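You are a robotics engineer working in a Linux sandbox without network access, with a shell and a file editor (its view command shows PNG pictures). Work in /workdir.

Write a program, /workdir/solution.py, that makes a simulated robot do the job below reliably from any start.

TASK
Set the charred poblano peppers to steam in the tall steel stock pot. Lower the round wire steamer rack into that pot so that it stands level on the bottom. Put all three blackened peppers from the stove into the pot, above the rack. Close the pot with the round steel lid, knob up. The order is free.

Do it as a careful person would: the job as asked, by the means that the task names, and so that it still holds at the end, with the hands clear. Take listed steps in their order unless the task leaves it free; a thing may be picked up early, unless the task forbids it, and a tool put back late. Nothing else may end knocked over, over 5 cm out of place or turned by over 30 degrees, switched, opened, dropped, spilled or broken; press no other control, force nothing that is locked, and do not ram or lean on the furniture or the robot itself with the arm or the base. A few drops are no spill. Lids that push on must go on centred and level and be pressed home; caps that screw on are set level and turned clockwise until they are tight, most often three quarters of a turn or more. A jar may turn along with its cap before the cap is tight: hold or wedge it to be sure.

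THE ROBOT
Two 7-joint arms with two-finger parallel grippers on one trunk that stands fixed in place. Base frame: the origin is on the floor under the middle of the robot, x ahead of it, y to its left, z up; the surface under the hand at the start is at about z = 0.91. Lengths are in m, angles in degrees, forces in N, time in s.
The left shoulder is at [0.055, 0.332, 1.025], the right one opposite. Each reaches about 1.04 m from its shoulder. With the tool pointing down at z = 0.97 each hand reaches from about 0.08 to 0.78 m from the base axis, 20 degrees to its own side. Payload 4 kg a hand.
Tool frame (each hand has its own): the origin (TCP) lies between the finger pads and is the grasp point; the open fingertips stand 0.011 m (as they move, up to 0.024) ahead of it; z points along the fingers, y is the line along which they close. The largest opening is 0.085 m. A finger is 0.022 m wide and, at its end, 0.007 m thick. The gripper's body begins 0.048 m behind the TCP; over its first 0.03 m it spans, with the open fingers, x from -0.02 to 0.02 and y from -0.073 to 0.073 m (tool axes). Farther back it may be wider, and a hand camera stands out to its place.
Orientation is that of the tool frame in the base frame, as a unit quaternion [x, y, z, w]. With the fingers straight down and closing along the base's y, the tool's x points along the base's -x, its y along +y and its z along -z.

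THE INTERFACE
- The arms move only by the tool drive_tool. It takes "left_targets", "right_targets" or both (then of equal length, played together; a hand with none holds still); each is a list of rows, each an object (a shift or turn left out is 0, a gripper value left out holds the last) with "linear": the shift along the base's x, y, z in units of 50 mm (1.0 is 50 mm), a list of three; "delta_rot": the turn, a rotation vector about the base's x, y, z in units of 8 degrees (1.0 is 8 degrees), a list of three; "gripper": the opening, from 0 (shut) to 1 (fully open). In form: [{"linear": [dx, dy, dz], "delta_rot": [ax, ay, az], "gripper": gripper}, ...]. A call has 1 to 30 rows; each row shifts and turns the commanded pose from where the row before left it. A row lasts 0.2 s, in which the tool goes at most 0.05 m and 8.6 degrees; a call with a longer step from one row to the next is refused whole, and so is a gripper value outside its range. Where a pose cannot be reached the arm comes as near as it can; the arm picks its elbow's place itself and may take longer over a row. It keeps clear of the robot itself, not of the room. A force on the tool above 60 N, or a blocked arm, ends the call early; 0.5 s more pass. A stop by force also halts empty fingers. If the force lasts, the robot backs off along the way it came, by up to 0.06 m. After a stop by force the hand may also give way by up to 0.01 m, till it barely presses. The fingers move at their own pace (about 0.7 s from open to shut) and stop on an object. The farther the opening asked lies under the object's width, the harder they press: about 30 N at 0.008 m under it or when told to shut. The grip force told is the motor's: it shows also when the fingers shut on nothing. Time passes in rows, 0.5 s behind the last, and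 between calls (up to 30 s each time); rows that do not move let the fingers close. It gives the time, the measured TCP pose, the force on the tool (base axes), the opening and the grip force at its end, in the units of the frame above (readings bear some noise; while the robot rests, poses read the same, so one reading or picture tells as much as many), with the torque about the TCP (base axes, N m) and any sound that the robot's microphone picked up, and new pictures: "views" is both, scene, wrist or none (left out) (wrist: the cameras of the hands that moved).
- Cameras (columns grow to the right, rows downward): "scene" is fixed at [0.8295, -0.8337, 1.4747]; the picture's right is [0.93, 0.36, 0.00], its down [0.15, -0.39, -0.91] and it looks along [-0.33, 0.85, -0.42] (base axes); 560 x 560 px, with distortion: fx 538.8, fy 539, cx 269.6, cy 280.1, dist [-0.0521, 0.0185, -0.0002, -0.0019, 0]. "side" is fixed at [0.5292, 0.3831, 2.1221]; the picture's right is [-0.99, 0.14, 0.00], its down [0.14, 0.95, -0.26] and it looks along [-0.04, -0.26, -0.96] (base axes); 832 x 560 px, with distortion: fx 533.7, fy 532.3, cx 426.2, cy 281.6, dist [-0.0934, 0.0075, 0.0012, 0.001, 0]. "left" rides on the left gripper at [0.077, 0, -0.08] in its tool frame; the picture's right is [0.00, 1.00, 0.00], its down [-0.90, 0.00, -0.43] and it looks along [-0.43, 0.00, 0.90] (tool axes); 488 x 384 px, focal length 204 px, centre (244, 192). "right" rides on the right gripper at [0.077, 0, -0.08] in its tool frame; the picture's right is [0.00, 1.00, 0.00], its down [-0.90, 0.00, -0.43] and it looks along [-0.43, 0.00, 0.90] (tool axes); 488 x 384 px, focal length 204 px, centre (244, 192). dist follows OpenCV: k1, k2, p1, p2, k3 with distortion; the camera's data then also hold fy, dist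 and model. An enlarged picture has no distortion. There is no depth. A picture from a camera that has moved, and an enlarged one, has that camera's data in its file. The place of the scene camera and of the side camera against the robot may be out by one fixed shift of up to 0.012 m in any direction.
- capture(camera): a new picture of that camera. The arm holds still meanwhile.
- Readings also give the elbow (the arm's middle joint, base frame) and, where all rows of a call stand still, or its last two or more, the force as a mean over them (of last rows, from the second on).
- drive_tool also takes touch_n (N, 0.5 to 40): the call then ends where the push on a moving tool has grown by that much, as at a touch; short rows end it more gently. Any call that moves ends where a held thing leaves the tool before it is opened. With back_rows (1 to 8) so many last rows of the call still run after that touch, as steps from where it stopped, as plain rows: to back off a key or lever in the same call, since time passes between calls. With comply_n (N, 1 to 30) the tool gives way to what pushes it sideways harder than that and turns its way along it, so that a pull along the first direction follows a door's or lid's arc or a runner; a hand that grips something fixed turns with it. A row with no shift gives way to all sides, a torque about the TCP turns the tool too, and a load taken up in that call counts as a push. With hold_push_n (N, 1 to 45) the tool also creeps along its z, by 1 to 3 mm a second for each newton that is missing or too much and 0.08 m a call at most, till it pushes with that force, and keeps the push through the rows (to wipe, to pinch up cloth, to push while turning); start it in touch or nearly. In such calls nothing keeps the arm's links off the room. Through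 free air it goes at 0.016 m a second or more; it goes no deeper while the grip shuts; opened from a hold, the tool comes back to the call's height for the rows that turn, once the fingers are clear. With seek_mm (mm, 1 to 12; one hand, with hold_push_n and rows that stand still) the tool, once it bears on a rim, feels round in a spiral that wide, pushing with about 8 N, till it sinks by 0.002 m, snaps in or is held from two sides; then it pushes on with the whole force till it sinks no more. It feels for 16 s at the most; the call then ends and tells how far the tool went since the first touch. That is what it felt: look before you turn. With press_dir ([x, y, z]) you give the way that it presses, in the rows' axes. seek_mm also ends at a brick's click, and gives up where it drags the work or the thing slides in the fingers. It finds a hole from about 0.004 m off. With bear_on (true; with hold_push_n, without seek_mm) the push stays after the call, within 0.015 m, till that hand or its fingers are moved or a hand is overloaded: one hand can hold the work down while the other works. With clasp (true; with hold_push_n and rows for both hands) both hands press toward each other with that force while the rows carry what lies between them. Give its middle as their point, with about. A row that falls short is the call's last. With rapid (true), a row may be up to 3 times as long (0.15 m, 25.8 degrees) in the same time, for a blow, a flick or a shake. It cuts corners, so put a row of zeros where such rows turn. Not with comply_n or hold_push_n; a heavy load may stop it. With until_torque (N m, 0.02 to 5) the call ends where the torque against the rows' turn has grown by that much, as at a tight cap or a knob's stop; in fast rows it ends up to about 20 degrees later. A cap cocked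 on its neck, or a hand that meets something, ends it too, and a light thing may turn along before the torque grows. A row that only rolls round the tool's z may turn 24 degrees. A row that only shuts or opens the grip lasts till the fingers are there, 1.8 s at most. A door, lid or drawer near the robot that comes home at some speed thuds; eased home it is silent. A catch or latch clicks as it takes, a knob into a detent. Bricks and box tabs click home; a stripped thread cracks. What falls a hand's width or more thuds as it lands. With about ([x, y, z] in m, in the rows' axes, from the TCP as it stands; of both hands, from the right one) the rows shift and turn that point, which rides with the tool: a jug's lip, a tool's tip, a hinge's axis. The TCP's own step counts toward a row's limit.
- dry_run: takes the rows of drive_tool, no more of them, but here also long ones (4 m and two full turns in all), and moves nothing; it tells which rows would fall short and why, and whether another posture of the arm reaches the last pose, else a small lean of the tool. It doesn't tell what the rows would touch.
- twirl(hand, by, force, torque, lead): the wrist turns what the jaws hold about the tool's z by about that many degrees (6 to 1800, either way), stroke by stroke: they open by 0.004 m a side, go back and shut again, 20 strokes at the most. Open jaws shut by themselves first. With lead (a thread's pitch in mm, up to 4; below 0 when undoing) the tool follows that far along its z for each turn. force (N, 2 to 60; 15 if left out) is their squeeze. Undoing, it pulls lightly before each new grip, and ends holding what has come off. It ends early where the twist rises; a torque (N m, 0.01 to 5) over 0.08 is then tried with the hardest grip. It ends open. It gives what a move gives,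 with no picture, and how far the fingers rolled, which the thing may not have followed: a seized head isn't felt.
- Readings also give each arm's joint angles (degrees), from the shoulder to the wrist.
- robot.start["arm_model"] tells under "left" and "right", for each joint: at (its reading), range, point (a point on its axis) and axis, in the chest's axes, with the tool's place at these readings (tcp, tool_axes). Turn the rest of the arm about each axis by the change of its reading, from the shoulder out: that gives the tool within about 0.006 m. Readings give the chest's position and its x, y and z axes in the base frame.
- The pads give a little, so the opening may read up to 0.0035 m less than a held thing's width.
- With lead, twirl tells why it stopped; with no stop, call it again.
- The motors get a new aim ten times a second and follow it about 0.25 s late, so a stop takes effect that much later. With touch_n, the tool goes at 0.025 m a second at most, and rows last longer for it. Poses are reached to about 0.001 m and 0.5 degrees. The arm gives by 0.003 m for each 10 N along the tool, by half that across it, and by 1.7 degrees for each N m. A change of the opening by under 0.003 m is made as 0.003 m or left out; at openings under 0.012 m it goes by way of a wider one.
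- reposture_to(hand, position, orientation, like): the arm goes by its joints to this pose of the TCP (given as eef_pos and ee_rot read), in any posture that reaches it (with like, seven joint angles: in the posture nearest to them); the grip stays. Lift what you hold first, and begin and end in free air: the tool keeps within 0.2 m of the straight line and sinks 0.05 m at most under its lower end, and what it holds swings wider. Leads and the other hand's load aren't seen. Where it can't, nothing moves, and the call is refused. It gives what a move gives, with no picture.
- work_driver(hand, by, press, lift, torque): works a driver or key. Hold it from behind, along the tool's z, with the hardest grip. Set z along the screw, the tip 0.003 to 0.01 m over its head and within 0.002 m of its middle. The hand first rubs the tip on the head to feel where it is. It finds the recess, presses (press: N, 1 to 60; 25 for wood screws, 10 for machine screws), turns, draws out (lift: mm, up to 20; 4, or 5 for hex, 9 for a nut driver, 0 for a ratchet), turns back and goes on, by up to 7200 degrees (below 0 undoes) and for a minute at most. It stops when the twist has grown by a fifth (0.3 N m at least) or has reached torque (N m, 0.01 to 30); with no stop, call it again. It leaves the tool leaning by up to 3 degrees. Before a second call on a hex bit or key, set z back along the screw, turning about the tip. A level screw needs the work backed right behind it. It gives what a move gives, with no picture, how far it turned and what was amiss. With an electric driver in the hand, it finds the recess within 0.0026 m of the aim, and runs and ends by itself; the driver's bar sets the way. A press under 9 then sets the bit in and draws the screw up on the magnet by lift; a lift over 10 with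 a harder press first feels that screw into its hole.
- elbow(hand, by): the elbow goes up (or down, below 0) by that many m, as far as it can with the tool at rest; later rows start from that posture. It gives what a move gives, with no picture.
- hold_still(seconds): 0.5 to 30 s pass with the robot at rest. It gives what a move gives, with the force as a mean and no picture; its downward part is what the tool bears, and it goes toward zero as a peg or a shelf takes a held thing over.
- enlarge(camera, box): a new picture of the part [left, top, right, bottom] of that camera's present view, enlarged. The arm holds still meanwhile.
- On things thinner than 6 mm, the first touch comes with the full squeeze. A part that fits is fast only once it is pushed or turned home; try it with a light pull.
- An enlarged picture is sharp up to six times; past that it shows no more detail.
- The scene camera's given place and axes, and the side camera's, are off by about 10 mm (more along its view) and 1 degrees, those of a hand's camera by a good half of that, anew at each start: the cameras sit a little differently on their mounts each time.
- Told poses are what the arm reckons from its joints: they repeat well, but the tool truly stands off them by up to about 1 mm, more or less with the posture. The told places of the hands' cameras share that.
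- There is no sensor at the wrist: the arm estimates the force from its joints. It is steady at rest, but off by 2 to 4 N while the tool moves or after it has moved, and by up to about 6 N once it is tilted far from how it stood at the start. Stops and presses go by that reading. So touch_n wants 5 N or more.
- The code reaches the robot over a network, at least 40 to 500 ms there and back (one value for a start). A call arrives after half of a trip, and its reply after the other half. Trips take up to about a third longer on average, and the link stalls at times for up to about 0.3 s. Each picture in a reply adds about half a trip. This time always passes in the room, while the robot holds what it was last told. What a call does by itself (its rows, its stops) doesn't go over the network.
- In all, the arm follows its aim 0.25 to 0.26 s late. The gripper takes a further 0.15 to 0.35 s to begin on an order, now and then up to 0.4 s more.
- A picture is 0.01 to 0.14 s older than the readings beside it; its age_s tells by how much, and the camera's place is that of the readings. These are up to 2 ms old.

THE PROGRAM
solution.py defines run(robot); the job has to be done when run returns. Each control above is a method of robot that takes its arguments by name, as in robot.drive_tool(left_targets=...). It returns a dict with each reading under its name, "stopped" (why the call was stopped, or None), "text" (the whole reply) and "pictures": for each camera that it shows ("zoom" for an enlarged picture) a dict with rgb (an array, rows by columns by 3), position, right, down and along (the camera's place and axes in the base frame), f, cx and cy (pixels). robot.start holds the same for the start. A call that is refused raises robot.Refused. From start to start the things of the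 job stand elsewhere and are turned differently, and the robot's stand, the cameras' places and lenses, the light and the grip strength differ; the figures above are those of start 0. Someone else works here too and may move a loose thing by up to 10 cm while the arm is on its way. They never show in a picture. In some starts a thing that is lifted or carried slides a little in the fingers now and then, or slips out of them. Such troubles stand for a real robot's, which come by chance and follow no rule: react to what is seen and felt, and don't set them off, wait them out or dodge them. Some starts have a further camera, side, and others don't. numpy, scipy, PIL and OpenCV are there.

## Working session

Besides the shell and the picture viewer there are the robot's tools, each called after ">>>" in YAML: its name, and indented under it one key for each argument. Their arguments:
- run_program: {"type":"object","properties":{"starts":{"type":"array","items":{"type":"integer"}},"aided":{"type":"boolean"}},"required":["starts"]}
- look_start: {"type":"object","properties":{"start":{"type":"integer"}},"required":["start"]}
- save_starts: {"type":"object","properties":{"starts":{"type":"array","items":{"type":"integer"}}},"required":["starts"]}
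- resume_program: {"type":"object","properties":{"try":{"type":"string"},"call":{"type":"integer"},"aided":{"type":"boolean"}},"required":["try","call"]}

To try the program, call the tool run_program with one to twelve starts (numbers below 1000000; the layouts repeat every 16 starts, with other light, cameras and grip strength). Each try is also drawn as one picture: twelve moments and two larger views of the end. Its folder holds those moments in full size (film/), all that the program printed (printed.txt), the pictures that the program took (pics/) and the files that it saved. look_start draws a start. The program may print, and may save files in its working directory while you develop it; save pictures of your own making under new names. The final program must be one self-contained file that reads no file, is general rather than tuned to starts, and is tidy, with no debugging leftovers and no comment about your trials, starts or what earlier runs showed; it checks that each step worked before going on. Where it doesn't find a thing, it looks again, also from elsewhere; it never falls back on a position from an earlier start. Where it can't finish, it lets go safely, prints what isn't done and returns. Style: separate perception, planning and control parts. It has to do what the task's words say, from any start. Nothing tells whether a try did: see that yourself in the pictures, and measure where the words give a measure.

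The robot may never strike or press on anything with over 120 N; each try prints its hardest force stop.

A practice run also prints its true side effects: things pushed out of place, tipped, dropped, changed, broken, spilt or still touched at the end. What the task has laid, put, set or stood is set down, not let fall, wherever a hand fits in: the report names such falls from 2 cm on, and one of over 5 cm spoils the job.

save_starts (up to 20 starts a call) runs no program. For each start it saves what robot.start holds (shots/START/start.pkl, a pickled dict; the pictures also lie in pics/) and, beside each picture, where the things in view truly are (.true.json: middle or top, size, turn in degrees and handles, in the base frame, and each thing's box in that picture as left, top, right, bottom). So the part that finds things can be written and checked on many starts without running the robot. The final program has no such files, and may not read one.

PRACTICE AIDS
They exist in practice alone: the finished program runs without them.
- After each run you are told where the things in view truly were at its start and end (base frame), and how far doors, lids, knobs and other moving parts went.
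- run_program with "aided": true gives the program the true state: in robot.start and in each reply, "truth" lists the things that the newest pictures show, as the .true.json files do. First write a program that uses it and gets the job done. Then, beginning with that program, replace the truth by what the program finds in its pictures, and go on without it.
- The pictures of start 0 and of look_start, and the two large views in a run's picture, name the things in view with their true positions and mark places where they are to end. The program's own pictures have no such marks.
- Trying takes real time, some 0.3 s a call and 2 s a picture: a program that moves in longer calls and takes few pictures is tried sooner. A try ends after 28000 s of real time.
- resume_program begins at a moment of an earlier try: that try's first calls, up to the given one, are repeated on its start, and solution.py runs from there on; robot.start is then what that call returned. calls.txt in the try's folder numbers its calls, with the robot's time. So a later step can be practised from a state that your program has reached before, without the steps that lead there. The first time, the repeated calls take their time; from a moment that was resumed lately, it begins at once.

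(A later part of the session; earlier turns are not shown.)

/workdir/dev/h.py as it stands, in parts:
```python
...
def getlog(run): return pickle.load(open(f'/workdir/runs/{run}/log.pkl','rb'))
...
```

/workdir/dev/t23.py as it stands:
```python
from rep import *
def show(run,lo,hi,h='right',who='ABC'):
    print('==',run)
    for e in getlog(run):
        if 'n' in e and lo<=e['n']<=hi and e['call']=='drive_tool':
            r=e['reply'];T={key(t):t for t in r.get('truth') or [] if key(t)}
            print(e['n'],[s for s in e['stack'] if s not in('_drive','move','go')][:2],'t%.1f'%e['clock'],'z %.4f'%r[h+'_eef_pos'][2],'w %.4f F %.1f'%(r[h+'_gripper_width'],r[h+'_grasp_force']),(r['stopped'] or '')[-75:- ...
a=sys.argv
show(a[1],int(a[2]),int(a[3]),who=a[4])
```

>>> run_program:
  starts: [49,36,45,47,48,50,51,52,53,54]
  aided: true

```text
start 49: the program ran to its end; ended at 561 s after 328 calls; force stops 0; side effects: none; picture: runs/018_start49/film.png
truly, at the start (base frame, m): steamer rack middle [0.809, 0.208, 0.931], turned 88.0 degrees; tamale pot top [0.498, 0.065, 0.917], turned 76.0 degrees; charred poblano pepper middle [0.601, -0.297, 0.968], turned 70.0 degrees; tamale pot middle [0.498, 0.065, 1.008], turned 76.0 degrees; charred poblano pepper middle [0.663, -0.265, 0.964], turned 73.0 degrees; charred poblano pepper middle [0.635, -0.384, 0.972], turned -144.0 degrees; tamale pot lid middle [0.451, 0.419, 0.942], turned -95.0 degrees; left rear burner knob middle [0.364, -0.305, 0.832], turned to 128.0 degrees (shut 0.0, open 170.0); burner cap middle [0.6, -0.325, 0.93], turned -90.0 degrees; left front burner knob middle [0.364, -0.195, 0.832], turned to 128.0 degrees (shut 0.0, open 170.0); oven dial middle [0.364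, -0.5, 0.832], turned to 0.0 degrees (shut 0.0, open 270.0); burner grate middle [0.715, -0.325, 0.93], turned -90.0 degrees; tongs middle [0.457, 0.722, 0.927], turned 0.0 degrees
truly, at the end (base frame, m): steamer rack middle [0.494, 0.063, 0.936], turned 148.0 degrees; tamale pot top [0.498, 0.065, 0.917], turned 76.0 degrees; charred poblano pepper middle [0.461, 0.044, 0.973], turned 44.0 degrees; tamale pot middle [0.498, 0.065, 1.008], turned 76.0 degrees; charred poblano pepper middle [0.55, 0.063, 0.973], turned -44.0 degrees; charred poblano pepper middle [0.475, 0.109, 0.99], turned -139.0 degrees; tamale pot lid middle [0.5, 0.064, 1.126], turned -139.0 degrees; burner cap middle [0.6, -0.325, 0.93], turned -90.0 degrees; left rear burner knob middle [0.364, -0.305, 0.832], turned to 128.0 degrees (shut 0.0, open 170.0); burner grate middle [0.715, -0.325, 0.93], turned -90.0 degrees; tongs middle [0.457, 0.722, 0.927], turned 0.0 degrees; burner cap middle [0.6, -0.675, 0.93], turned -90.0 degrees; left front burner knob middle [0.364, -0.195, 0.832], turned to 128.0 degrees (shut 0.0, open 170.0)
truly, parts that move: left rear burner knob turns from 0 (shut) to 170 (open) degrees: 128 at the start, 128 to 128 on the way, 128 at the end; left front burner knob turns from 0 (shut) to 170 (open) degrees: 128 at the start, 128 to 128 on the way, 128 at the end; oven dial turns from 0 (shut) to 270 (open) degrees: 0 at the start, 0 to 0 on the way, 0 at the end; top drawer slides from 0 (shut) to 475 (open) mm: 0 at the start, 0 to 0 on the way, 0 at the end; dial turns from 0 (shut) to 355 (open) degrees: 0 at the start, 0 to 0 on the way, 0 at the end; second drawer slides from 0 (shut) to 475 (open) mm: 0 at the start, 0 to 0 on the way, 0 at the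 end
The peppers lie on the rack in the pot, and the lid is on.

start 36: the program ran to its end; ended at 568 s after 313 calls; force stops 0; side effects: none; picture: runs/018_start36/film.png
truly, at the start (base frame, m): steamer rack middle [0.716, 0.31, 0.931], turned -108.0 degrees; tamale pot top [0.55, 0.02, 0.917], turned 0.0 degrees; charred poblano pepper middle [0.601, -0.297, 0.968], turned 70.0 degrees; tamale pot middle [0.55, 0.02, 1.008], turned 0.0 degrees; charred poblano pepper middle [0.663, -0.265, 0.964], turned 73.0 degrees; charred poblano pepper middle [0.635, -0.384, 0.972], turned -144.0 degrees; tamale pot lid middle [0.436, 0.372, 0.942], turned -85.0 degrees; left rear burner knob middle [0.364, -0.305, 0.832], turned to 128.0 degrees (shut 0.0, open 170.0); burner cap middle [0.6, -0.325, 0.93], turned -90.0 degrees; left front burner knob middle [0.364, -0.195, 0.832], turned to 128.0 degrees (shut 0.0, open 170.0); oven dial middle [0.364, -0.5, 0.832], turned to 0.0 degrees (shut 0.0, open 270.0); burner grate middle [0.715, -0.325, 0.93], turned -90.0 degrees; tongs middle [0.457, 0.722, 0.927], turned 0.0 degrees
truly, at the end (base frame, m): steamer rack middle [0.548, 0.017, 0.936], turned -32.0 degrees; tamale pot top [0.55, 0.02, 0.917], turned 0.0 degrees; charred poblano pepper middle [0.536, -0.028, 0.973], turned 54.0 degrees; tamale pot middle [0.55, 0.02, 1.008], turned 0.0 degrees; charred poblano pepper middle [0.544, 0.068, 0.974], turned 139.0 degrees; charred poblano pepper middle [0.521, 0.018, 0.999], turned -155.0 degrees; tamale pot lid middle [0.551, 0.02, 1.126], turned -124.0 degrees; burner cap middle [0.6, -0.325, 0.93], turned -90.0 degrees; left rear burner knob middle [0.364, -0.305, 0.832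], turned to 128.0 degrees (shut 0.0, open 170.0); burner grate middle [0.715, -0.325, 0.93], turned -90.0 degrees; tongs middle [0.457, 0.722, 0.927], turned 0.0 degrees; burner cap middle [0.6, -0.675, 0.93], turned -90.0 degrees; left front burner knob middle [0.364, -0.195, 0.832], turned to 128.0 degrees (shut 0.0, open 170.0)
truly, parts that move: left rear burner knob turns from 0 (shut) to 170 (open) degrees: 128 at the start, 128 to 128 on the way, 128 at the end; left front burner knob turns from 0 (shut) to 170 (open) degrees: 128 at the start, 128 to 128 on the way, 128 at the end; oven dial turns from 0 (shut) to 270 (open) degrees: 0 at the start, 0 to 0 on the way, 0 at the end; top drawer slides from 0 (shut) to 475 (open) mm: 0 at the start, 0 to 0 on the way, 0 at the end; dial turns from 0 (shut) to 355 (open) degrees: 0 at the start, 0 to 0 on the way, 0 at the end; second drawer slides from 0 (shut) to 475 (open) mm: 0 at the start, 0 to 0 on the way, 0 at the end
The peppers lie on the rack in the pot, and the lid is on.

start 45: the program ran to its end; ended at 490 s after 301 calls; force stops 0; side effects: none; picture: runs/018_start45/film.png
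truly, at the start (base frame, m): steamer rack middle [0.712, 0.274, 0.931], turned 174.0 degrees; tamale pot top [0.5, 0.02, 0.917], turned 0.0 degrees; charred poblano pepper middle [0.551, -0.297, 0.968], turned 70.0 degrees; tamale pot middle [0.5, 0.02, 1.008], turned 0.0 degrees; charred poblano pepper middle [0.613, -0.265, 0.964], turned 73.0 degrees; charred poblano pepper middle [0.585, -0.384, 0.972], turned -144.0 degrees; tamale pot lid middle [0.403, 0.324, 0.942], turned -98.0 degrees; burner cap middle [0.55, -0.325, 0.93], turned -90.0 degrees; left rear burner knob middle [0.314, -0.305, 0.832], turned to 128.0 degrees (shut 0.0, open 170.0); left front burner knob middle [0.314, -0.195, 0.832], turned to 128.0 degrees (shut 0.0, open 170.0); oven dial middle [0.314, -0.5, 0.832], turned to 0.0 degrees (shut 0.0, open 270.0); burner grate middle [0.665, -0.325, 0.93], turned -90.0 degrees; burner cap middle [0.55, -0.675, 0.93], turned -90.0 degrees; tongs middle [0.407, 0.722, 0.927], turned 0.0 degrees; top drawer middle [0.528, 0.115, 0.78], slid to 0.0 (shut 0.0, open 0.475); spoon rest middle [0.703, -0.508, 0.924], turned -1.0 degrees
truly, at the end (base frame, m): steamer rack middle [0.499, 0.019, 0.936], turned 145.0 degrees; tamale pot top [0.5, 0.02, 0.917], turned 0.0 degrees; charred poblano pepper middle [0.489, -0.024, 0.973], turned 57.0 degrees; tamale pot middle [0.5, 0.02, 1.008], turned 0.0 degrees; charred poblano pepper middle [0.472, 0.048, 0.974], turned 85.0 degrees; charred poblano pepper middle [0.529, 0.029, 0.995], turned 145.0 degrees; tamale pot lid middle [0.5, 0.02, 1.126], turned -132.0 degrees; burner cap middle [0.55, -0.325, 0.93], turned -90.0 degrees; burner grate middle [0.665, -0.325, 0.93], turned -90.0 degrees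; burner cap middle [0.55, -0.675, 0.93], turned -90.0 degrees; left rear burner knob middle [0.314, -0.305, 0.832], turned to 128.0 degrees (shut 0.0, open 170.0); tongs middle [0.407, 0.722, 0.927], turned 0.0 degrees; spoon rest middle [0.703, -0.508, 0.924], turned -1.0 degrees; left front burner knob middle [0.314, -0.195, 0.832], turned to 128.0 degrees (shut 0.0, open 170.0); burner grate middle [0.665, -0.675, 0.93], turned -90.0 degrees
truly, parts that move: left rear burner knob turns from 0 (shut) to 170 (open) degrees: 128 at the start, 128 to 128 on the way, 128 at the end; left front burner knob turns from 0 (shut) to 170 (open) degrees: 128 at the start, 128 to 128 on the way, 128 at the end; oven dial turns from 0 (shut) to 270 (open) degrees: 0 at the start, 0 to 0 on the way, 0 at the end; top drawer slides from 0 (shut) to 475 (open) mm: 0 at the start, 0 to 0 on the way, 0 at the end; dial turns from 0 (shut) to 355 (open) degrees: 0 at the start, 0 to 0 on the way, 0 at the end; second drawer slides from 0 (shut) to 475 (open) mm: 0 at the start, 0 to 0 on the way, 0 at the end
The peppers lie on the rack in the pot, and the lid is on.

start 47: the program ran to its end; ended at 529 s after 317 calls; force stops 0; side effects: none; picture: runs/018_start47/film.png
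truly, at the start (base frame, m): steamer rack middle [0.73, 0.17, 0.931], turned -90.0 degrees; tamale pot top [0.5, -0.03, 0.917], turned 0.0 degrees; charred poblano pepper middle [0.551, -0.347, 0.968], turned 70.0 degrees; tamale pot middle [0.5, -0.03, 1.008], turned 0.0 degrees; charred poblano pepper middle [0.613, -0.315, 0.964], turned 73.0 degrees; charred poblano pepper middle [0.585, -0.434, 0.972], turned -144.0 degrees; tamale pot lid middle [0.412, 0.285, 0.942], turned 130.0 degrees; burner cap middle [0.55, -0.375, 0.93], turned -90.0 degrees; left rear burner knob middle [0.314, -0.355, 0.832], turned to 128.0 degrees (shut 0.0, open 170.0); left front burner knob middle [0.314, -0.245, 0.832], turned to 128.0 degrees (shut 0.0, open 170.0); burner grate middle [0.665, -0.375, 0.93], turned -90.0 degrees; oven dial middle [0.314, -0.55, 0.832], turned to 0.0 degrees (shut 0.0, open 270.0); tongs middle [0.407, 0.672, 0.927], turned 0.0 degrees
truly, at the end (base frame, m): steamer rack middle [0.5, -0.029, 0.936], turned -39.0 degrees; tamale pot top [0.5, -0.03, 0.917], turned 0.0 degrees; charred poblano pepper middle [0.51, -0.077, 0.973], turned 82.0 degrees; tamale pot middle [0.5, -0.03, 1.008], turned 0.0 degrees; charred poblano pepper middle [0.458, -0.03, 0.974], turned 27.0 degrees; charred poblano pepper middle [0.517, -0.006, 0.995], turned -174.0 degrees; tamale pot lid middle [0.501, -0.031, 1.127], turned 98.0 degrees; burner cap middle [0.55, -0.375, 0.93], turned -90.0 degrees; burner grate middle [0.665, -0.375, 0.93], turned -90.0 degrees; tongs middle [0.407, 0.672, 0.927], turned 0.0 degrees; left rear burner knob middle [0.314, -0.355, 0.832], turned to 128.0 degrees (shut 0.0, open 170.0); left front burner knob middle [0.314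, -0.245, 0.832], turned to 128.0 degrees (shut 0.0, open 170.0); raw poblano pepper middle [0.705, 0.589, 0.942], turned -170.0 degrees; burner cap middle [0.55, -0.725, 0.93], turned -90.0 degrees; raw poblano pepper middle [0.689, 0.642, 0.941], turned 11.0 degrees; dinner plate middle [0.695, 0.615, 0.924], turned -90.0 degrees
truly, parts that move: left rear burner knob turns from 0 (shut) to 170 (open) degrees: 128 at the start, 128 to 128 on the way, 128 at the end; left front burner knob turns from 0 (shut) to 170 (open) degrees: 128 at the start, 128 to 128 on the way, 128 at the end; oven dial turns from 0 (shut) to 270 (open) degrees: 0 at the start, 0 to 0 on the way, 0 at the end; dial turns from 0 (shut) to 355 (open) degrees: 0 at the start, 0 to 0 on the way, 0 at the end; top drawer slides from 0 (shut) to 475 (open) mm: 0 at the start, 0 to 0 on the way, 0 at the end
The peppers lie on the rack in the pot, and the lid is on.

start 48: the program ran to its end; ended at 547 s after 337 calls; force stops 0; side effects: none; picture: runs/018_start48/film.png
truly, at the start (base frame, m): steamer rack middle [0.73, 0.27, 0.931], turned -90.0 degrees; tamale pot top [0.5, 0.07, 0.917], turned 0.0 degrees; charred poblano pepper middle [0.551, -0.247, 0.968], turned 70.0 degrees; tamale pot middle [0.5, 0.07, 1.008], turned 0.0 degrees; charred poblano pepper middle [0.613, -0.215, 0.964], turned 73.0 degrees; charred poblano pepper middle [0.585, -0.334, 0.972], turned -144.0 degrees; tamale pot lid middle [0.449, 0.434, 0.942], turned 178.0 degrees; burner cap middle [0.55, -0.275, 0.93], turned -90.0 degrees; left rear burner knob middle [0.314, -0.255, 0.832], turned to 128.0 degrees (shut 0.0, open 170.0); oven dial middle [0.314, -0.45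, 0.832], turned to 0.0 degrees (shut 0.0, open 270.0); burner grate middle [0.665, -0.275, 0.93], turned -90.0 degrees; left front burner knob middle [0.314, -0.145, 0.832], turned to 128.0 degrees (shut 0.0, open 170.0); burner cap middle [0.55, -0.625, 0.93], turned -90.0 degrees; top drawer middle [0.528, 0.165, 0.78], slid to 0.0 (shut 0.0, open 0.475); spoon rest middle [0.703, -0.458, 0.924], turned -1.0 degrees; right rear burner knob middle [0.314, -0.645, 0.832], turned to 128.0 degrees (shut 0.0, open 170.0)
truly, at the end (base frame, m): steamer rack middle [0.498, 0.069, 0.936], turned 150.0 degrees; tamale pot top [0.5, 0.07, 0.917], turned 0.0 degrees; charred poblano pepper middle [0.463, 0.046, 0.973], turned 60.0 degrees; tamale pot middle [0.5, 0.07, 1.008], turned 0.0 degrees; charred poblano pepper middle [0.545, 0.071, 0.974], turned 136.0 degrees; charred poblano pepper middle [0.512, 0.1, 1.003], turned -178.0 degrees; tamale pot lid middle [0.501, 0.068, 1.126], turned 126.0 degrees; burner cap middle [0.55, -0.275, 0.93], turned -90.0 degrees; burner cap middle [0.55, -0.625, 0.93], turned -90.0 degrees; burner grate middle [0.665, -0.275, 0.93], turned -90.0 degrees; oven dial middle [0.314, -0.45, 0.832], turned to 0.0 degrees (shut 0.0, open 270.0); left rear burner knob middle [0.314, -0.255, 0.832], turned to 128.0 degrees (shut 0.0, open 170.0); burner grate middle [0.665, -0.625, 0.93], turned -90.0 degrees; spoon rest middle [0.703, -0.458, 0.924], turned -1.0 degrees; right rear burner knob middle [0.314, -0.645, 0.832], turned to 128.0 degrees (shut 0.0, open 170.0)
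truly, parts that move: left rear burner knob turns from 0 (shut) to 170 (open) degrees: 128 at the start, 128 to 128 on the way, 128 at the end; oven dial turns from 0 (shut) to 270 (open) degrees: 0 at the start, 0 to 0 on the way, 0 at the end; left front burner knob turns from 0 (shut) to 170 (open) degrees: 128 at the start, 128 to 128 on the way, 128 at the end; top drawer slides from 0 (shut) to 475 (open) mm: 0 at the start, 0 to 0 on the way, 0 at the end; right rear burner knob turns from 0 (shut) to 170 (open) degrees: 128 at the start, 128 to 128 on the way, 128 at the end; dial turns from 0 (shut) to 355 (open) degrees: 0 at the start, 0 to 0 on the way, 0 at the end
Looking again, as the thing to take has moved.
The peppers lie on the rack in the pot, and the lid is on.

start 50: the program ran to its end; ended at 564 s after 321 calls; force stops 0; side effects: none; picture: runs/018_start50/film.png
truly, at the start (base frame, m): steamer rack middle [0.73, 0.22, 0.931], turned -90.0 degrees; tamale pot top [0.5, 0.02, 0.917], turned 0.0 degrees; charred poblano pepper middle [0.551, -0.297, 0.968], turned 70.0 degrees; tamale pot middle [0.5, 0.02, 1.008], turned 0.0 degrees; charred poblano pepper middle [0.613, -0.265, 0.964], turned 73.0 degrees; charred poblano pepper middle [0.585, -0.384, 0.972], turned -144.0 degrees; tamale pot lid middle [0.44, 0.323, 0.942], turned -154.0 degrees; burner cap middle [0.55, -0.325, 0.93], turned -90.0 degrees; left rear burner knob middle [0.314, -0.305, 0.832], turned to 128.0 degrees (shut 0.0, open 170.0); left front burner knob middle [0.314, -0.195, 0.832], turned to 128.0 degrees (shut 0.0, open 170.0); oven dial middle [0.314, -0.5, 0.832], turned to 0.0 degrees (shut 0.0, open 270.0); burner grate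 middle [0.665, -0.325, 0.93], turned -90.0 degrees; burner cap middle [0.55, -0.675, 0.93], turned -90.0 degrees; tongs middle [0.407, 0.722, 0.927], turned 0.0 degrees; top drawer middle [0.528, 0.115, 0.78], slid to 0.0 (shut 0.0, open 0.475); spoon rest middle [0.703, -0.508, 0.924], turned -1.0 degrees
truly, at the end (base frame, m): steamer rack middle [0.499, 0.022, 0.936], turned 144.0 degrees; tamale pot top [0.5, 0.02, 0.917], turned 0.0 degrees; charred poblano pepper middle [0.451, 0.011, 0.973], turned -3.0 degrees; tamale pot middle [0.5, 0.02, 1.008], turned 0.0 degrees; charred poblano pepper middle [0.518, 0.063, 0.974], turned 29.0 degrees; charred poblano pepper middle [0.525, 0.004, 0.994], turned -171.0 degrees; tamale pot lid middle [0.501, 0.02, 1.127], turned 172.0 degrees; burner cap middle [0.55, -0.325, 0.93], turned -90.0 degrees; burner grate middle [0.665, -0.325, 0.93], turned -90.0 degrees; oven dial middle [0.314, -0.5, 0.832], turned to 0.0 degrees (shut 0.0, open 270.0); left rear burner knob middle [0.314, -0.305, 0.832], turned to 128.0 degrees (shut 0.0, open 170.0); burner cap middle [0.55, -0.675, 0.93], turned -90.0 degrees; tongs middle [0.407, 0.722, 0.927], turned 0.0 degrees; spoon rest middle [0.703, -0.508, 0.924], turned -1.0 degrees; left front burner knob middle [0.314, -0.195, 0.832], turned to 128.0 degrees (shut 0.0, open 170.0); raw poblano pepper middle [0.705, 0.639, 0.942], turned -170.0 degrees
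truly, parts that move: left rear burner knob turns from 0 (shut) to 170 (open) degrees: 128 at the start, 128 to 128 on the way, 128 at the end; left front burner knob turns from 0 (shut) to 170 (open) degrees: 128 at the start, 128 to 128 on the way, 128 at the end; oven dial turns from 0 (shut) to 270 (open) degrees: 0 at the start, 0 to 0 on the way, 0 at the end; top drawer slides from 0 (shut) to 475 (open) mm: 0 at the start, 0 to 0 on the way, 0 at the end; dial turns from 0 (shut) to 355 (open) degrees: 0 at the start, 0 to 0 on the way, 0 at the end; second drawer slides from 0 (shut) to 475 (open) mm: 0 at the start, 0 to 0 on the way, 0 at the end
The peppers lie on the rack in the pot, and the lid is on.

start 51: the program ran to its end; ended at 670 s after 327 calls; force stops 0; side effects: none; picture: runs/018_start51/film.png
truly, at the start (base frame, m): steamer rack middle [0.78, 0.17, 0.931], turned -90.0 degrees; tamale pot top [0.55, -0.03, 0.917], turned 0.0 degrees; charred poblano pepper middle [0.601, -0.347, 0.968], turned 70.0 degrees; tamale pot middle [0.55, -0.03, 1.008], turned 0.0 degrees; charred poblano pepper middle [0.663, -0.315, 0.964], turned 73.0 degrees; charred poblano pepper middle [0.635, -0.434, 0.972], turned -144.0 degrees; tamale pot lid middle [0.507, 0.282, 0.942], turned 161.0 degrees; left rear burner knob middle [0.364, -0.355, 0.832], turned to 128.0 degrees (shut 0.0, open 170.0); burner cap middle [0.6, -0.375, 0.93], turned -90.0 degrees; left front burner knob middle [0.364, -0.245, 0.832], turned to 128.0 degrees (shut 0.0, open 170.0); oven dial middle [0.364, -0.55, 0.832], turned to 0.0 degrees (shut 0.0, open 270.0); burner grate middle [0.715, -0.375, 0.93], turned -90.0 degrees; tongs middle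 [0.457, 0.672, 0.927], turned 0.0 degrees
truly, at the end (base frame, m): steamer rack middle [0.55, -0.029, 0.936], turned -36.0 degrees; tamale pot top [0.55, -0.03, 0.917], turned 0.0 degrees; charred poblano pepper middle [0.499, -0.048, 0.973], turned 3.0 degrees; tamale pot middle [0.55, -0.03, 1.008], turned 0.0 degrees; charred poblano pepper middle [0.549, 0.006, 0.974], turned -56.0 degrees; charred poblano pepper middle [0.583, -0.057, 0.988], turned -137.0 degrees; tamale pot lid middle [0.55, -0.031, 1.126], turned 131.0 degrees; burner cap middle [0.6, -0.375, 0.93], turned -90.0 degrees; left rear burner knob middle [0.364, -0.355, 0.832], turned to 128.0 degrees (shut 0.0, open 170.0); tongs middle [0.457, 0.672, 0.927], turned 0.0 degrees; oven dial middle [0.364, -0.55, 0.832], turned to 0.0 degrees (shut 0.0, open 270.0); burner grate middle [0.715, -0.375, 0.93], turned -90.0 degrees; left front burner knob middle [0.364, -0.245, 0.832], turned to 128.0 degrees (shut 0.0, open 170.0)
truly, parts that move: left rear burner knob turns from 0 (shut) to 170 (open) degrees: 128 at the start, 128 to 128 on the way, 128 at the end; left front burner knob turns from 0 (shut) to 170 (open) degrees: 128 at the start, 128 to 128 on the way, 128 at the end; oven dial turns from 0 (shut) to 270 (open) degrees: 0 at the start, 0 to 0 on the way, 0 at the end; dial turns from 0 (shut) to 355 (open) degrees: 0 at the start, 0 to 0 on the way, 0 at the end
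The peppers lie on the rack in the pot, and the lid is on.

start 52: the program ran to its end; ended at 594 s after 319 calls; force stops 0; side effects: none; picture: runs/018_start52/film.png
truly, at the start (base frame, m): steamer rack middle [0.716, 0.31, 0.931], turned -108.0 degrees; tamale pot top [0.55, 0.02, 0.917], turned 0.0 degrees; charred poblano pepper middle [0.601, -0.297, 0.968], turned 70.0 degrees; tamale pot middle [0.55, 0.02, 1.008], turned 0.0 degrees; charred poblano pepper middle [0.663, -0.265, 0.964], turned 73.0 degrees; charred poblano pepper middle [0.635, -0.384, 0.972], turned -144.0 degrees; tamale pot lid middle [0.436, 0.372, 0.942], turned -85.0 degrees; left rear burner knob middle [0.364, -0.305, 0.832], turned to 128.0 degrees (shut 0.0, open 170.0); burner cap middle [0.6, -0.325, 0.93], turned -90.0 degrees; left front burner knob middle [0.364, -0.195, 0.832], turned to 128.0 degrees (shut 0.0, open 170.0); oven dial middle [0.364, -0.5, 0.832], turned to 0.0 degrees (shut 0.0, open 270.0); burner grate middle [0.715, -0.325, 0.93], turned -90.0 degrees; tongs middle [0.457, 0.722, 0.927], turned 0.0 degrees
truly, at the end (base frame, m): steamer rack middle [0.549, 0.019, 0.936], turned 148.0 degrees; tamale pot top [0.55, 0.02, 0.917], turned 0.0 degrees; charred poblano pepper middle [0.557, -0.025, 0.973], turned 100.0 degrees; tamale pot middle [0.55, 0.02, 1.008], turned 0.0 degrees; charred poblano pepper middle [0.549, 0.065, 0.974], turned -34.0 degrees; charred poblano pepper middle [0.598, 0.022, 0.997], turned -152.0 degrees; tamale pot lid middle [0.552, 0.019, 1.126], turned -126.0 degrees; burner cap middle [0.6, -0.325, 0.93], turned -90.0 degrees; left rear burner knob middle [0.364, -0.305, 0.832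], turned to 128.0 degrees (shut 0.0, open 170.0); burner grate middle [0.715, -0.325, 0.93], turned -90.0 degrees; tongs middle [0.457, 0.722, 0.927], turned 0.0 degrees; burner cap middle [0.6, -0.675, 0.93], turned -90.0 degrees; left front burner knob middle [0.364, -0.195, 0.832], turned to 128.0 degrees (shut 0.0, open 170.0)
truly, parts that move: left rear burner knob turns from 0 (shut) to 170 (open) degrees: 128 at the start, 128 to 128 on the way, 128 at the end; left front burner knob turns from 0 (shut) to 170 (open) degrees: 128 at the start, 128 to 128 on the way, 128 at the end; oven dial turns from 0 (shut) to 270 (open) degrees: 0 at the start, 0 to 0 on the way, 0 at the end; top drawer slides from 0 (shut) to 475 (open) mm: 0 at the start, 0 to 0 on the way, 0 at the end; dial turns from 0 (shut) to 355 (open) degrees: 0 at the start, 0 to 0 on the way, 0 at the end; second drawer slides from 0 (shut) to 475 (open) mm: 0 at the start, 0 to 0 on the way, 0 at the end
The peppers lie on the rack in the pot, and the lid is on.

start 53: the program ran to its end; ended at 744 s after 391 calls; force stops 0; side effects: none; picture: runs/018_start53/film.png
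truly, at the start (base frame, m): steamer rack middle [0.83, 0.27, 0.931], turned -90.0 degrees; tamale pot top [0.514, 0.054, 0.917], turned -14.0 degrees; charred poblano pepper middle [0.651, -0.247, 0.968], turned 70.0 degrees; tamale pot middle [0.514, 0.054, 1.008], turned -14.0 degrees; charred poblano pepper middle [0.713, -0.215, 0.964], turned 73.0 degrees; charred poblano pepper middle [0.685, -0.334, 0.972], turned -144.0 degrees; tamale pot lid middle [0.547, 0.422, 0.942], turned 176.0 degrees; left rear burner knob middle [0.414, -0.255, 0.832], turned to 128.0 degrees (shut 0.0, open 170.0); oven dial middle [0.414, -0.45, 0.832], turned to 0.0 degrees (shut 0.0, open 270.0); burner cap middle [0.65, -0.275, 0.93], turned -90.0 degrees; left front burner knob middle [0.414, -0.145, 0.832], turned to 128.0 degrees (shut 0.0, open 170.0); right rear burner knob middle [0.414, -0.645, 0.832], turned to 128.0 degrees (shut 0.0, open 170.0); burner grate middle [0.765, -0.275, 0.93], turned -90.0 degrees; burner cap middle [0.65, -0.625, 0.93], turned -90.0 degrees
truly, at the end (base frame, m): steamer rack middle [0.512, 0.055, 0.936], turned -31.0 degrees; tamale pot top [0.514, 0.054, 0.917], turned -14.0 degrees; charred poblano pepper middle [0.476, 0.034, 0.973], turned 30.0 degrees; tamale pot middle [0.514, 0.054, 1.008], turned -14.0 degrees; charred poblano pepper middle [0.551, 0.093, 0.974], turned 99.0 degrees; charred poblano pepper middle [0.529, 0.039, 1.012], turned -178.0 degrees; tamale pot lid middle [0.514, 0.053, 1.126], turned 138.0 degrees; oven dial middle [0.414, -0.45, 0.832], turned to 0.0 degrees (shut 0.0, open 270.0); burner cap middle [0.65, -0.275, 0.93], turned -90.0 degrees; left rear burner knob middle [0.414, -0.255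, 0.832], turned to 128.0 degrees (shut 0.0, open 170.0); burner cap middle [0.65, -0.625, 0.93], turned -90.0 degrees; right rear burner knob middle [0.414, -0.645, 0.832], turned to 128.0 degrees (shut 0.0, open 170.0)
truly, parts that move: left rear burner knob turns from 0 (shut) to 170 (open) degrees: 128 at the start, 128 to 128 on the way, 128 at the end; oven dial turns from 0 (shut) to 270 (open) degrees: 0 at the start, 0 to 0 on the way, 0 at the end; left front burner knob turns from 0 (shut) to 170 (open) degrees: 128 at the start, 128 to 128 on the way, 128 at the end; right rear burner knob turns from 0 (shut) to 170 (open) degrees: 128 at the start, 128 to 128 on the way, 128 at the end; top drawer slides from 0 (shut) to 475 (open) mm: 0 at the start, 0 to 0 on the way, 0 at the end; dial turns from 0 (shut) to 355 (open) degrees: 0 at the start, 0 to 0 on the way, 0 at the end
Looking again, as the left arm stopped: stopped in row 8 (left hand): the held thing left the tool; the commanded pose is now the measured one.
Looking again, as the left arm stopped: stopped in row 5 (left hand): the held thing left the tool; the commanded pose is now the measured one.
Looking again, as the left arm stopped: stopped in row 6 (left hand): the held thing left the tool; the commanded pose is now the measured one.
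The peppers lie on the rack in the pot, and the lid is on.

start 54: the program ran to its end; ended at 602 s after 352 calls; force stops 0; side effects: none; picture: runs/018_start54/film.png
truly, at the start (base frame, m): steamer rack middle [0.747, 0.311, 0.931], turned 169.0 degrees; tamale pot top [0.586, -0.034, 0.917], turned -153.0 degrees; charred poblano pepper middle [0.601, -0.347, 0.968], turned 70.0 degrees; tamale pot middle [0.586, -0.034, 1.008], turned -153.0 degrees; charred poblano pepper middle [0.663, -0.315, 0.964], turned 73.0 degrees; charred poblano pepper middle [0.635, -0.434, 0.972], turned -144.0 degrees; tamale pot lid middle [0.439, 0.296, 0.942], turned 5.0 degrees; left rear burner knob middle [0.364, -0.355, 0.832], turned to 128.0 degrees (shut 0.0, open 170.0); burner cap middle [0.6, -0.375, 0.93], turned -90.0 degrees; left front burner knob middle [0.364, -0.245, 0.832], turned to 128.0 degrees (shut 0.0, open 170.0); oven dial middle [0.364, -0.55, 0.832], turned to 0.0 degrees (shut 0.0, open 270.0); burner grate middle [0.715, -0.375, 0.93], turned -90.0 degrees; tongs middle [0.457, 0.672, 0.927], turned 0.0 degrees
truly, at the end (base frame, m): steamer rack middle [0.584, -0.034, 0.936], turned 146.0 degrees; tamale pot top [0.586, -0.034, 0.917], turned -153.0 degrees; charred poblano pepper middle [0.581, -0.083, 0.973], turned 65.0 degrees; tamale pot middle [0.586, -0.034, 1.008], turned -153.0 degrees; charred poblano pepper middle [0.536, -0.016, 0.975], turned -1.0 degrees; charred poblano pepper middle [0.609, -0.014, 0.991], turned 165.0 degrees; tamale pot lid middle [0.586, -0.034, 1.126], turned -16.0 degrees; burner cap middle [0.6, -0.375, 0.93], turned -90.0 degrees; tongs middle [0.457, 0.672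, 0.927], turned 0.0 degrees; burner grate middle [0.715, -0.375, 0.93], turned -90.0 degrees; oven dial middle [0.364, -0.55, 0.832], turned to 0.0 degrees (shut 0.0, open 270.0); left front burner knob middle [0.364, -0.245, 0.832], turned to 128.0 degrees (shut 0.0, open 170.0); burner cap middle [0.6, -0.725, 0.93], turned -90.0 degrees
truly, parts that move: left rear burner knob turns from 0 (shut) to 170 (open) degrees: 128 at the start, 128 to 128 on the way, 128 at the end; left front burner knob turns from 0 (shut) to 170 (open) degrees: 128 at the start, 128 to 128 on the way, 128 at the end; oven dial turns from 0 (shut) to 270 (open) degrees: 0 at the start, 0 to 0 on the way, 0 at the end; dial turns from 0 (shut) to 355 (open) degrees: 0 at the start, 0 to 0 on the way, 0 at the end; kitchen scale tare button slides from 0 (shut) to 2 (open) mm: -0 at the start, -0 to -0 on the way, -0 at the end
Looking again, as the fingers met something.
Looking again, as the thing to take has moved.
The peppers lie on the rack in the pot, and the lid is on.
```

```bash
cd /workdir/dev; python brief.py 018; cat rep.py | head -70
```

```text
start36 F31 g-1 r0.56 b0 g-2 b53 g-1 b137 g4 b627 w6/0.22 g5
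start45 F29 cal185 g6 r0.41 b0 g-3 b50 g-2 b129 g7 b498 w2/0.25 g7
start47 F31 cal194 g-1 r0.54 b0 g-2 b61 g-6 b154 g5 b541 w8/0.23 g6
start48 F25 g-0 r0.54 b0 g-4 b56 g-4 b139 g6 b625 [301 the thing to take has moved] insp-lid0.22 hand(7mm 2deg 0.63) w8/0.26 g11
start49 F30 T-2 g-0 r0.53 b0 g-5 b57 g-4 b127 g9 b482 w1/0.27 g8
start50 F26 g1 r0.59 b0 g-4 b63 g-2 b141 g1 b549 w1/0.29 g5
start51 F33 cal157 T0 g-1 r0.48 b0 g-3 b53 g-3 b144 g5 b487 w0/0.29 g6
start52 F25 cal167 g-1 r0.50 b0 g-4 b60 g-8 b133 g8 b585 hand(7mm 1deg 0.60) w2/0.33 g5
start53 F27 cal139 T-2 g1 r0.50 b0 g-5 b48 g-5 b135 g9 b784 <314 stop take_round  the held thing left the > [314 the left arm stopped: stopped in row 8 (left hand): the held thing lef] <335 stop take_round  the held thing left the > [335 the left arm stopped: stopped in row 5 (left hand): the held thing lef] <356 stop take_round  the held thing left the > [356 the left arm stopped: stopped in row 6 (left hand): the held thing le
start54 F23 cal187 <47 stop reach_for  the force on the tool ch> [47 the fingers met something] r0.03 g1 r0.50 b4 g-3 b59 g-7 b157 g6 b525 [316 the thing to take has moved] insp-lid0.10 w10/0.31 g4
from h import *
NM={'steamer rack':'rack','tamale pot':'pot','tamale pot lid':'lid'}
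def key(t):
    if 'centre' not in t: return None
    if t['name'] in NM: return NM[t['name']]
    if t['name'].startswith('charred'): return {0.045:'A',0.053:'B',0.09:'C'}.get(t['size'][1],str(t['size']))
def fmt(v):
        if 'score' in v: return 'S(%s tilt %.1f yaw %.0f sc %.2f)'%(v['pos'].round(4),np.degrees(np.arccos(min(1,v['axes'][2,2]))),bearing(v['axes'][:,0]),v['score'])
        if 'lean' in v: return 'P(%s %.0f %s)'%(v['pos'].round(4),v['yaw'],v['lean'].round(1))
        if 'bulk' in v: return 'bulk %.0f'%(v['bulk']*1e6)
        if 'mask' in v: return 'pep(%s %s ax %.0f a %.0f)'%(v['centre'].round(3),np.round(v.get('top',v.get('plane')),3),v['axis'],v['mask'].sum()*Relief.CELL**2*1e4)
        if 'height' in v: return ''
        return ' '.join(k+' '+fmt(x) for k,x in v.items())
    if isinstance(v,list): return ' '.join(fmt(x) for x in v)
    if isinstance(v,(float,np.floating)): return '%.4f'%v
    return str(v)
def report(run,notes=True,lo=0,hi=1e9):
    st={};n=0;print('==',run)
    for e in getlog(run):
        n=e.get('n',n);P=print if lo<=n<=hi else (lambda *a:None)
        if 'note' in e:
            if notes and e['note']!='mount': P('  ',n,e['note'],fmt(e['v']))
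            continue
        r=e['reply']
        if r.get('stopped'):
            h='left' if 'left_targets' in e['kw'] else 'right'
            P('  ',n,'STOP',[s for s in e['stack'] if s not in('_drive','move','run')][:2],r['stopped'][:70],np.round(r[h+'_eef_pos'],4),np.round(r[h+'_force'],1))
        if 'out of reach' in r['text']: P('  ',n,'REACH')
        for t in r.get('truth') or []:
            k=key(t)
            if not k: continue
            c=np.array(t['centre']);o=st.get(k)
            if o is not None and (np.linalg.norm(c-o[0])>0.0025 or abs(t['tilt']-o[1])>1.5): P('  ',n,'  truth',k,c,'yaw',t['yaw'],'tilt',t['tilt'])
            if o is None or np.linalg.norm(c-o[0])>0.0025 or abs(t['tilt']-o[1])>1.5: st[k]=(c,t['tilt'])
def rel(d): r=Relief.__new__(Relief);r.__dict__=d;return r
def notes(log,tag): return [e['v'] for e in log if e.get('note')==tag]
def byn(log,n): return [e for e in log if e.get('n')==n][0]
def mounts(log):
    m=notes(log,'mount');c=[x for x in m if not isinstance(x[1],str)];M={'left':c[0][0],'right':c[-1][0]}
    for x in m:
        if isinstance(x[1],str): M[x[1]]=x[0]
    return M
if __name__=='__main__':
    for r in sys.argv[1:]:
        a=r.split(':');report(a[0],True,*map(int,a[1:]))
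def showrel(v,k=2,gs=()):
    r=rel(v[0]);P=[Pepper(relief=r,**p) for p in v[1]];return drawgrasps(r,P,gs,k)
def overlay(V,kind,S,c=(255,0,0)):
    im=gam(V.rgb).copy();im[V.clear<0.5]//=2
    for p in V.project(S.points(kind.outline)).astype(int): cv2.circle(im,tuple(p.tolist()),0,c,-1)
    return im
```

```bash
cd /workdir/dev; python rep.py 018_start53:300:391 | cut -c1-260; python t23.py 018_start53 308 316 lid 2>/dev/null | head; python - <<'E'
from rep import *
for e in getlog('018_start53'):
    if 'n' in e and (308<=e['n']<=322 or 374<=e['n']<=382) and e['call']=='drive_tool':
        r=e['reply'];print(e['n'],[s for s in e['stack'] if s not in('_drive','move','go')][:2],np.round(r['left_eef_pos'],4),'w %.4f F %.1f'%(r['left_gripper_width'],r['left_grasp_force']),[l for l in r['text'].split('\n') if 'heard' in l or 'sound' in l])
E
```

```text
== 018_start53
   302 contents bulk 784
   305 inspect pot S([0.5135 0.0544 1.102 ] tilt 0.0 yaw 0 sc 0.82)
   307 inspect lid S([0.5473 0.4234 0.9262] tilt 0.0 yaw 0 sc 0.55)
   307 grasp cost 0.0000 pose P([0.5473 0.4234 0.973 ] 11 [4.5 0. ]) opening 0.0700 width 0.0390 spread 0.0120
   311 hover S([0.5476 0.4236 0.9237] tilt 0.5 yaw -0 sc 0.58) S([0.5473 0.4234 0.924 ] tilt 0.0 yaw 0 sc 0.55)
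   313 width 0.0409 34.8000 0.0390
   314 STOP ['go', 'take_round'] stopped in row 8 (left hand): the held thing left the tool; the comman [0.5468 0.4236 1.088 ] [ 0.3 -0.2 -1.3]
   314 TROUBLE the left arm stopped: stopped in row 8 (left hand): the held thing left the tool; the commanded pose is now the measured one
   324 lid on pot S([0.519  0.0543 1.0853] tilt 4.5 yaw -0 sc 0.76) 0.1949 S([0.5135 0.0544 1.102 ] tilt 0.0 yaw 0 sc 0.82)
   326 inspect pot S([0.5133 0.0542 1.1021] tilt 0.0 yaw 0 sc 0.82)
   328 inspect lid S([0.5483 0.4226 0.9258] tilt 0.0 yaw 0 sc 0.57)
   328 grasp cost 0.0000 pose P([0.5483 0.4226 0.973 ] 11 [4.5 0. ]) opening 0.0700 width 0.0390 spread 0.0120
   332 hover S([0.5474 0.4215 0.9216] tilt 0.5 yaw 0 sc 0.58) S([0.5483 0.4226 0.924 ] tilt 0.0 yaw 0 sc 0.57)
   334 width 0.0405 34.1000 0.0390
   335 STOP ['go', 'take_round'] stopped in row 5 (left hand): the held thing left the tool; the comman [0.5488 0.423  1.0309] [ 0.3 -0.6 -2.2]
   335 TROUBLE the left arm stopped: stopped in row 5 (left hand): the held thing left the tool; the commanded pose is now the measured one
   345 lid on pot S([0.5187 0.0544 1.0851] tilt 4.3 yaw -0 sc 0.76) 0.2048 S([0.5133 0.0542 1.102 ] tilt 0.0 yaw 0 sc 0.82)
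   347 inspect pot S([0.5133 0.054  1.1021] tilt 0.0 yaw 0 sc 0.82)
   349 inspect lid S([0.5475 0.4235 0.9258] tilt 0.0 yaw 0 sc 0.57)
   349 grasp cost 0.0000 pose P([0.5475 0.4235 0.973 ] 11 [4.5 0. ]) opening 0.0700 width 0.0390 spread 0.0120
   353 hover S([0.5473 0.4239 0.9232] tilt 0.3 yaw 0 sc 0.58) S([0.5475 0.4235 0.924 ] tilt 0.0 yaw 0 sc 0.57)
   355 width 0.0405 34.5000 0.0390
   356 STOP ['go', 'take_round'] stopped in row 6 (left hand): the held thing left the tool; the comman [0.5473 0.4237 1.0351] [ 0.1  1.3 -1.3]
   356 TROUBLE the left arm stopped: stopped in row 6 (left hand): the held thing left the tool; the commanded pose is now the measured one
   366 lid on pot S([0.5176 0.0498 1.0852] tilt 4.6 yaw 0 sc 0.75) 0.1831 S([0.5133 0.054  1.102 ] tilt 0.0 yaw 0 sc 0.82)
   368 inspect pot S([0.5134 0.0542 1.1021] tilt 0.0 yaw 0 sc 0.83)
   370 inspect lid S([0.5462 0.4248 0.9255] tilt 0.0 yaw 0 sc 0.58)
   370 grasp cost 0.0000 pose P([0.5462 0.4248 0.973 ] 11 [4.8 0. ]) opening 0.0700 width 0.0390 spread 0.0120
   374 hover S([0.5462 0.4252 0.9237] tilt 0.5 yaw -0 sc 0.58) S([0.5462 0.4248 0.924 ] tilt 0.0 yaw 0 sc 0.58)
   376 width 0.0405 35.0000 0.0390
   377   truth lid [0.546 0.425 1.178] yaw 180.0 tilt 0
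   379   truth lid [0.514 0.055 1.178] yaw 138.0 tilt 0
   380 in hand S([0.5109 0.0577 1.1583] tilt 2.3 yaw -42 sc 0.58) S([0.5134 0.0542 1.161 ] tilt 0.0 yaw -42 sc 0.58)
   381 watcher S([0.5152 0.0552 1.102 ] tilt 0.0 yaw 0 sc 0.30) S([0.5134 0.0542 1.102 ] tilt 0.0 yaw 0 sc 0.83)
   382   truth lid [0.518 0.05  1.178] yaw 138.0 tilt 1
   383   truth lid [0.516 0.051 1.142] yaw 138.0 tilt 2
   384 STOP ['lower', 'put_lid'] stopped in row 8 (left hand): the force on the tool changed by as much [0.5171 0.0507 1.1638] [ 0.5  1.8 -2.3]
   384   truth lid [0.517 0.051 1.132] yaw 138.0 tilt 1
   384 gap 0.0103
   385   truth lid [0.514 0.053 1.126] yaw 138.0 tilt 0
   390 lid on pot S([0.5139 0.0538 1.1061] tilt 0.7 yaw 0 sc 0.55) 0.5610 S([0.5134 0.0542 1.102 ] tilt 0.0 yaw 0 sc 0.83)
== 018_start53
308 ['grip', 'reach_for'] t568.9 z 1.1996 w 0.0851 F 0.0  
309 ['travel', 'reach_for'] t570.4 z 1.1996 w 0.0851 F 0.1  
310 ['reach_for', 'take_round'] t576.1 z 1.1997 w 0.0851 F 0.0  
312 ['reach_for', 'take_round'] t580.2 z 1.1997 w 0.0851 F 0.0  
313 ['grip', 'take_round'] t582.4 z 1.1997 w 0.0851 F 0.1  
314 ['take_round', 'take_lid'] t584.8 z 1.1997 w 0.0851 F 0.0 ): the held thing left the  
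315 ['rise', 'let_go'] t585.8 z 1.1996 w 0.0851 F 0.1  
316 ['grip', 'let_go'] t586.8 z 1.1997 w 0.0851 F 0.1  
308 ['grip', 'reach_for'] [0.4936 0.411  1.154 ] w 0.0705 F 0.0 []
309 ['travel', 'reach_for'] [0.5431 0.4232 1.1407] w 0.0705 F 0.1 []
310 ['reach_for', 'take_round'] [0.5432 0.4233 1.0231] w 0.0705 F 0.1 []
312 ['reach_for', 'take_round'] [0.547  0.4239 0.9727] w 0.0705 F 0.0 []
313 ['grip', 'take_round'] [0.5471 0.4237 0.9734] w 0.0409 F 34.8 []
314 ['take_round', 'take_lid'] [0.5468 0.4236 1.088 ] w 0.0000 F 18.2 []
315 ['rise', 'let_go'] [0.5469 0.4237 1.0878] w 0.0000 F 17.8 []
316 ['grip', 'let_go'] [0.5469 0.4237 1.0878] w 0.0000 F 18.5 []
317 ['let_go', 'let_go'] [0.5469 0.4237 1.0878] w 0.0000 F 18.1 []
318 ['grip', 'release'] [0.5469 0.4237 1.0878] w 0.0120 F 0.0 []
319 ['release', 'let_go'] [0.544  0.4235 1.1232] w 0.0120 F 0.1 []
320 ['rise', 'let_go'] [0.5442 0.423  1.1994] w 0.0120 F 0.1 []
321 ['grip', 'let_go'] [0.5443 0.4231 1.1998] w 0.0851 F 0.2 []
322 ['let_go', 'let_go'] [0.4145 0.4083 1.2   ] w 0.0851 F 0.1 []
375 ['reach_for', 'take_round'] [0.5457 0.4249 0.9727] w 0.0699 F 0.0 []
376 ['grip', 'take_round'] [0.5458 0.4242 0.9736] w 0.0405 F 35.0 []
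377 ['take_round', 'take_lid'] [0.5467 0.4249 1.2099] w 0.0405 F 34.6 []
378 ['travel', 'put_lid'] [0.5465 0.425  1.2099] w 0.0405 F 35.0 []
379 ['put_lid', 'persist'] [0.5137 0.0551 1.2098] w 0.0405 F 35.0 []
382 ['put_lid', 'persist'] [0.5176 0.0502 1.2094] w 0.0405 F 34.2 []
```

```bash
cd /workdir/dev; python rep.py 018_start54:35:90 | cut -c1-260
```

```text
== 018_start54
   40 inspect pot S([ 0.5867 -0.0322  1.1042] tilt 0.0 yaw 0 sc 0.84)
   42 inspect rack S([0.7467 0.3126 0.9511] tilt 0.0 yaw 169 sc 0.74)
   42 grasp cost 0.1850 pose P([0.7467 0.3126 0.954 ] -11 [12.  0.]) opening 0.0510 width 0.0450 spread 0.0065
   46 hover S([0.7478 0.3131 0.9503] tilt 0.1 yaw 168 sc 0.69) S([0.7467 0.3126 0.949 ] tilt 0.0 yaw 169 sc 0.74)
   47 STOP ['reach_for', 'take_round'] stopped in row 10 (left hand): the force on the tool changed by as muc [0.745  0.3135 0.9603] [ 1.7 -2.   1.2]
   47 TROUBLE the fingers met something
   57 inspect pot S([ 0.5865 -0.0319  1.1021] tilt 0.0 yaw 0 sc 0.84)
   58 rack in pot S([ 0.586  -0.0326  0.954 ] tilt 0.0 yaw 135 sc 0.37) 0.0341
   60 inspect rack S([0.7463 0.3146 0.9511] tilt 0.0 yaw 168 sc 0.73)
   60 grasp cost 0.1725 pose P([0.7463 0.3146 0.954 ] -12 [12.  0.]) opening 0.0510 width 0.0450 spread 0.0065
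   64 hover S([0.7479 0.3147 0.9499] tilt 0.7 yaw 168 sc 0.70) S([0.7463 0.3146 0.949 ] tilt 0.0 yaw 168 sc 0.73)
   65   truth rack [0.747 0.314 0.931] yaw 168.0 tilt 0
   66 width 0.0449 23.9000 0.0450
   67   truth rack [0.753 0.315 1.187] yaw 168.0 tilt 14
   68   truth rack [ 0.589 -0.033  1.177] yaw 146.0 tilt 5
   69 in hand S([ 0.5897 -0.0303  1.1954] tilt 4.2 yaw 145 sc 0.72) S([ 0.5869 -0.0321  1.195 ] tilt 5.3 yaw 146 sc 0.73)
   69 pot S([ 0.5864 -0.0319  1.102 ] tilt 0.0 yaw 0 sc 0.52) S([ 0.5865 -0.0319  1.102 ] tilt 0.0 yaw 0 sc 0.84)
   69 landing P([ 0.5835 -0.0337  0.9587] -34 [13.1  0.3])
   70   truth rack [ 0.585 -0.034  1.157] yaw 146.0 tilt 2
   71   truth rack [ 0.585 -0.034  1.009] yaw 146.0 tilt 2
   72   truth rack [ 0.585 -0.034  0.951] yaw 146.0 tilt 1
   73 STOP ['lower', 'put_rack'] stopped in row 12 (left hand): the force on the tool changed by as muc [ 0.5829 -0.0331  0.9596] [ 2.5 -1.7  0. ]
   73   truth rack [ 0.584 -0.034  0.936] yaw 146.0 tilt 0
   73 gap 0.0009
   79 inspect pot S([ 0.5865 -0.0321  1.102 ] tilt 0.0 yaw 0 sc 0.85)
   80 rack in pot S([ 0.5869 -0.0316  0.954 ] tilt 0.0 yaw 146 sc 0.56) 0.4961
   83 inspect pot S([ 0.5872 -0.0334  1.1024] tilt 0.0 yaw 0 sc 0.80)
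```

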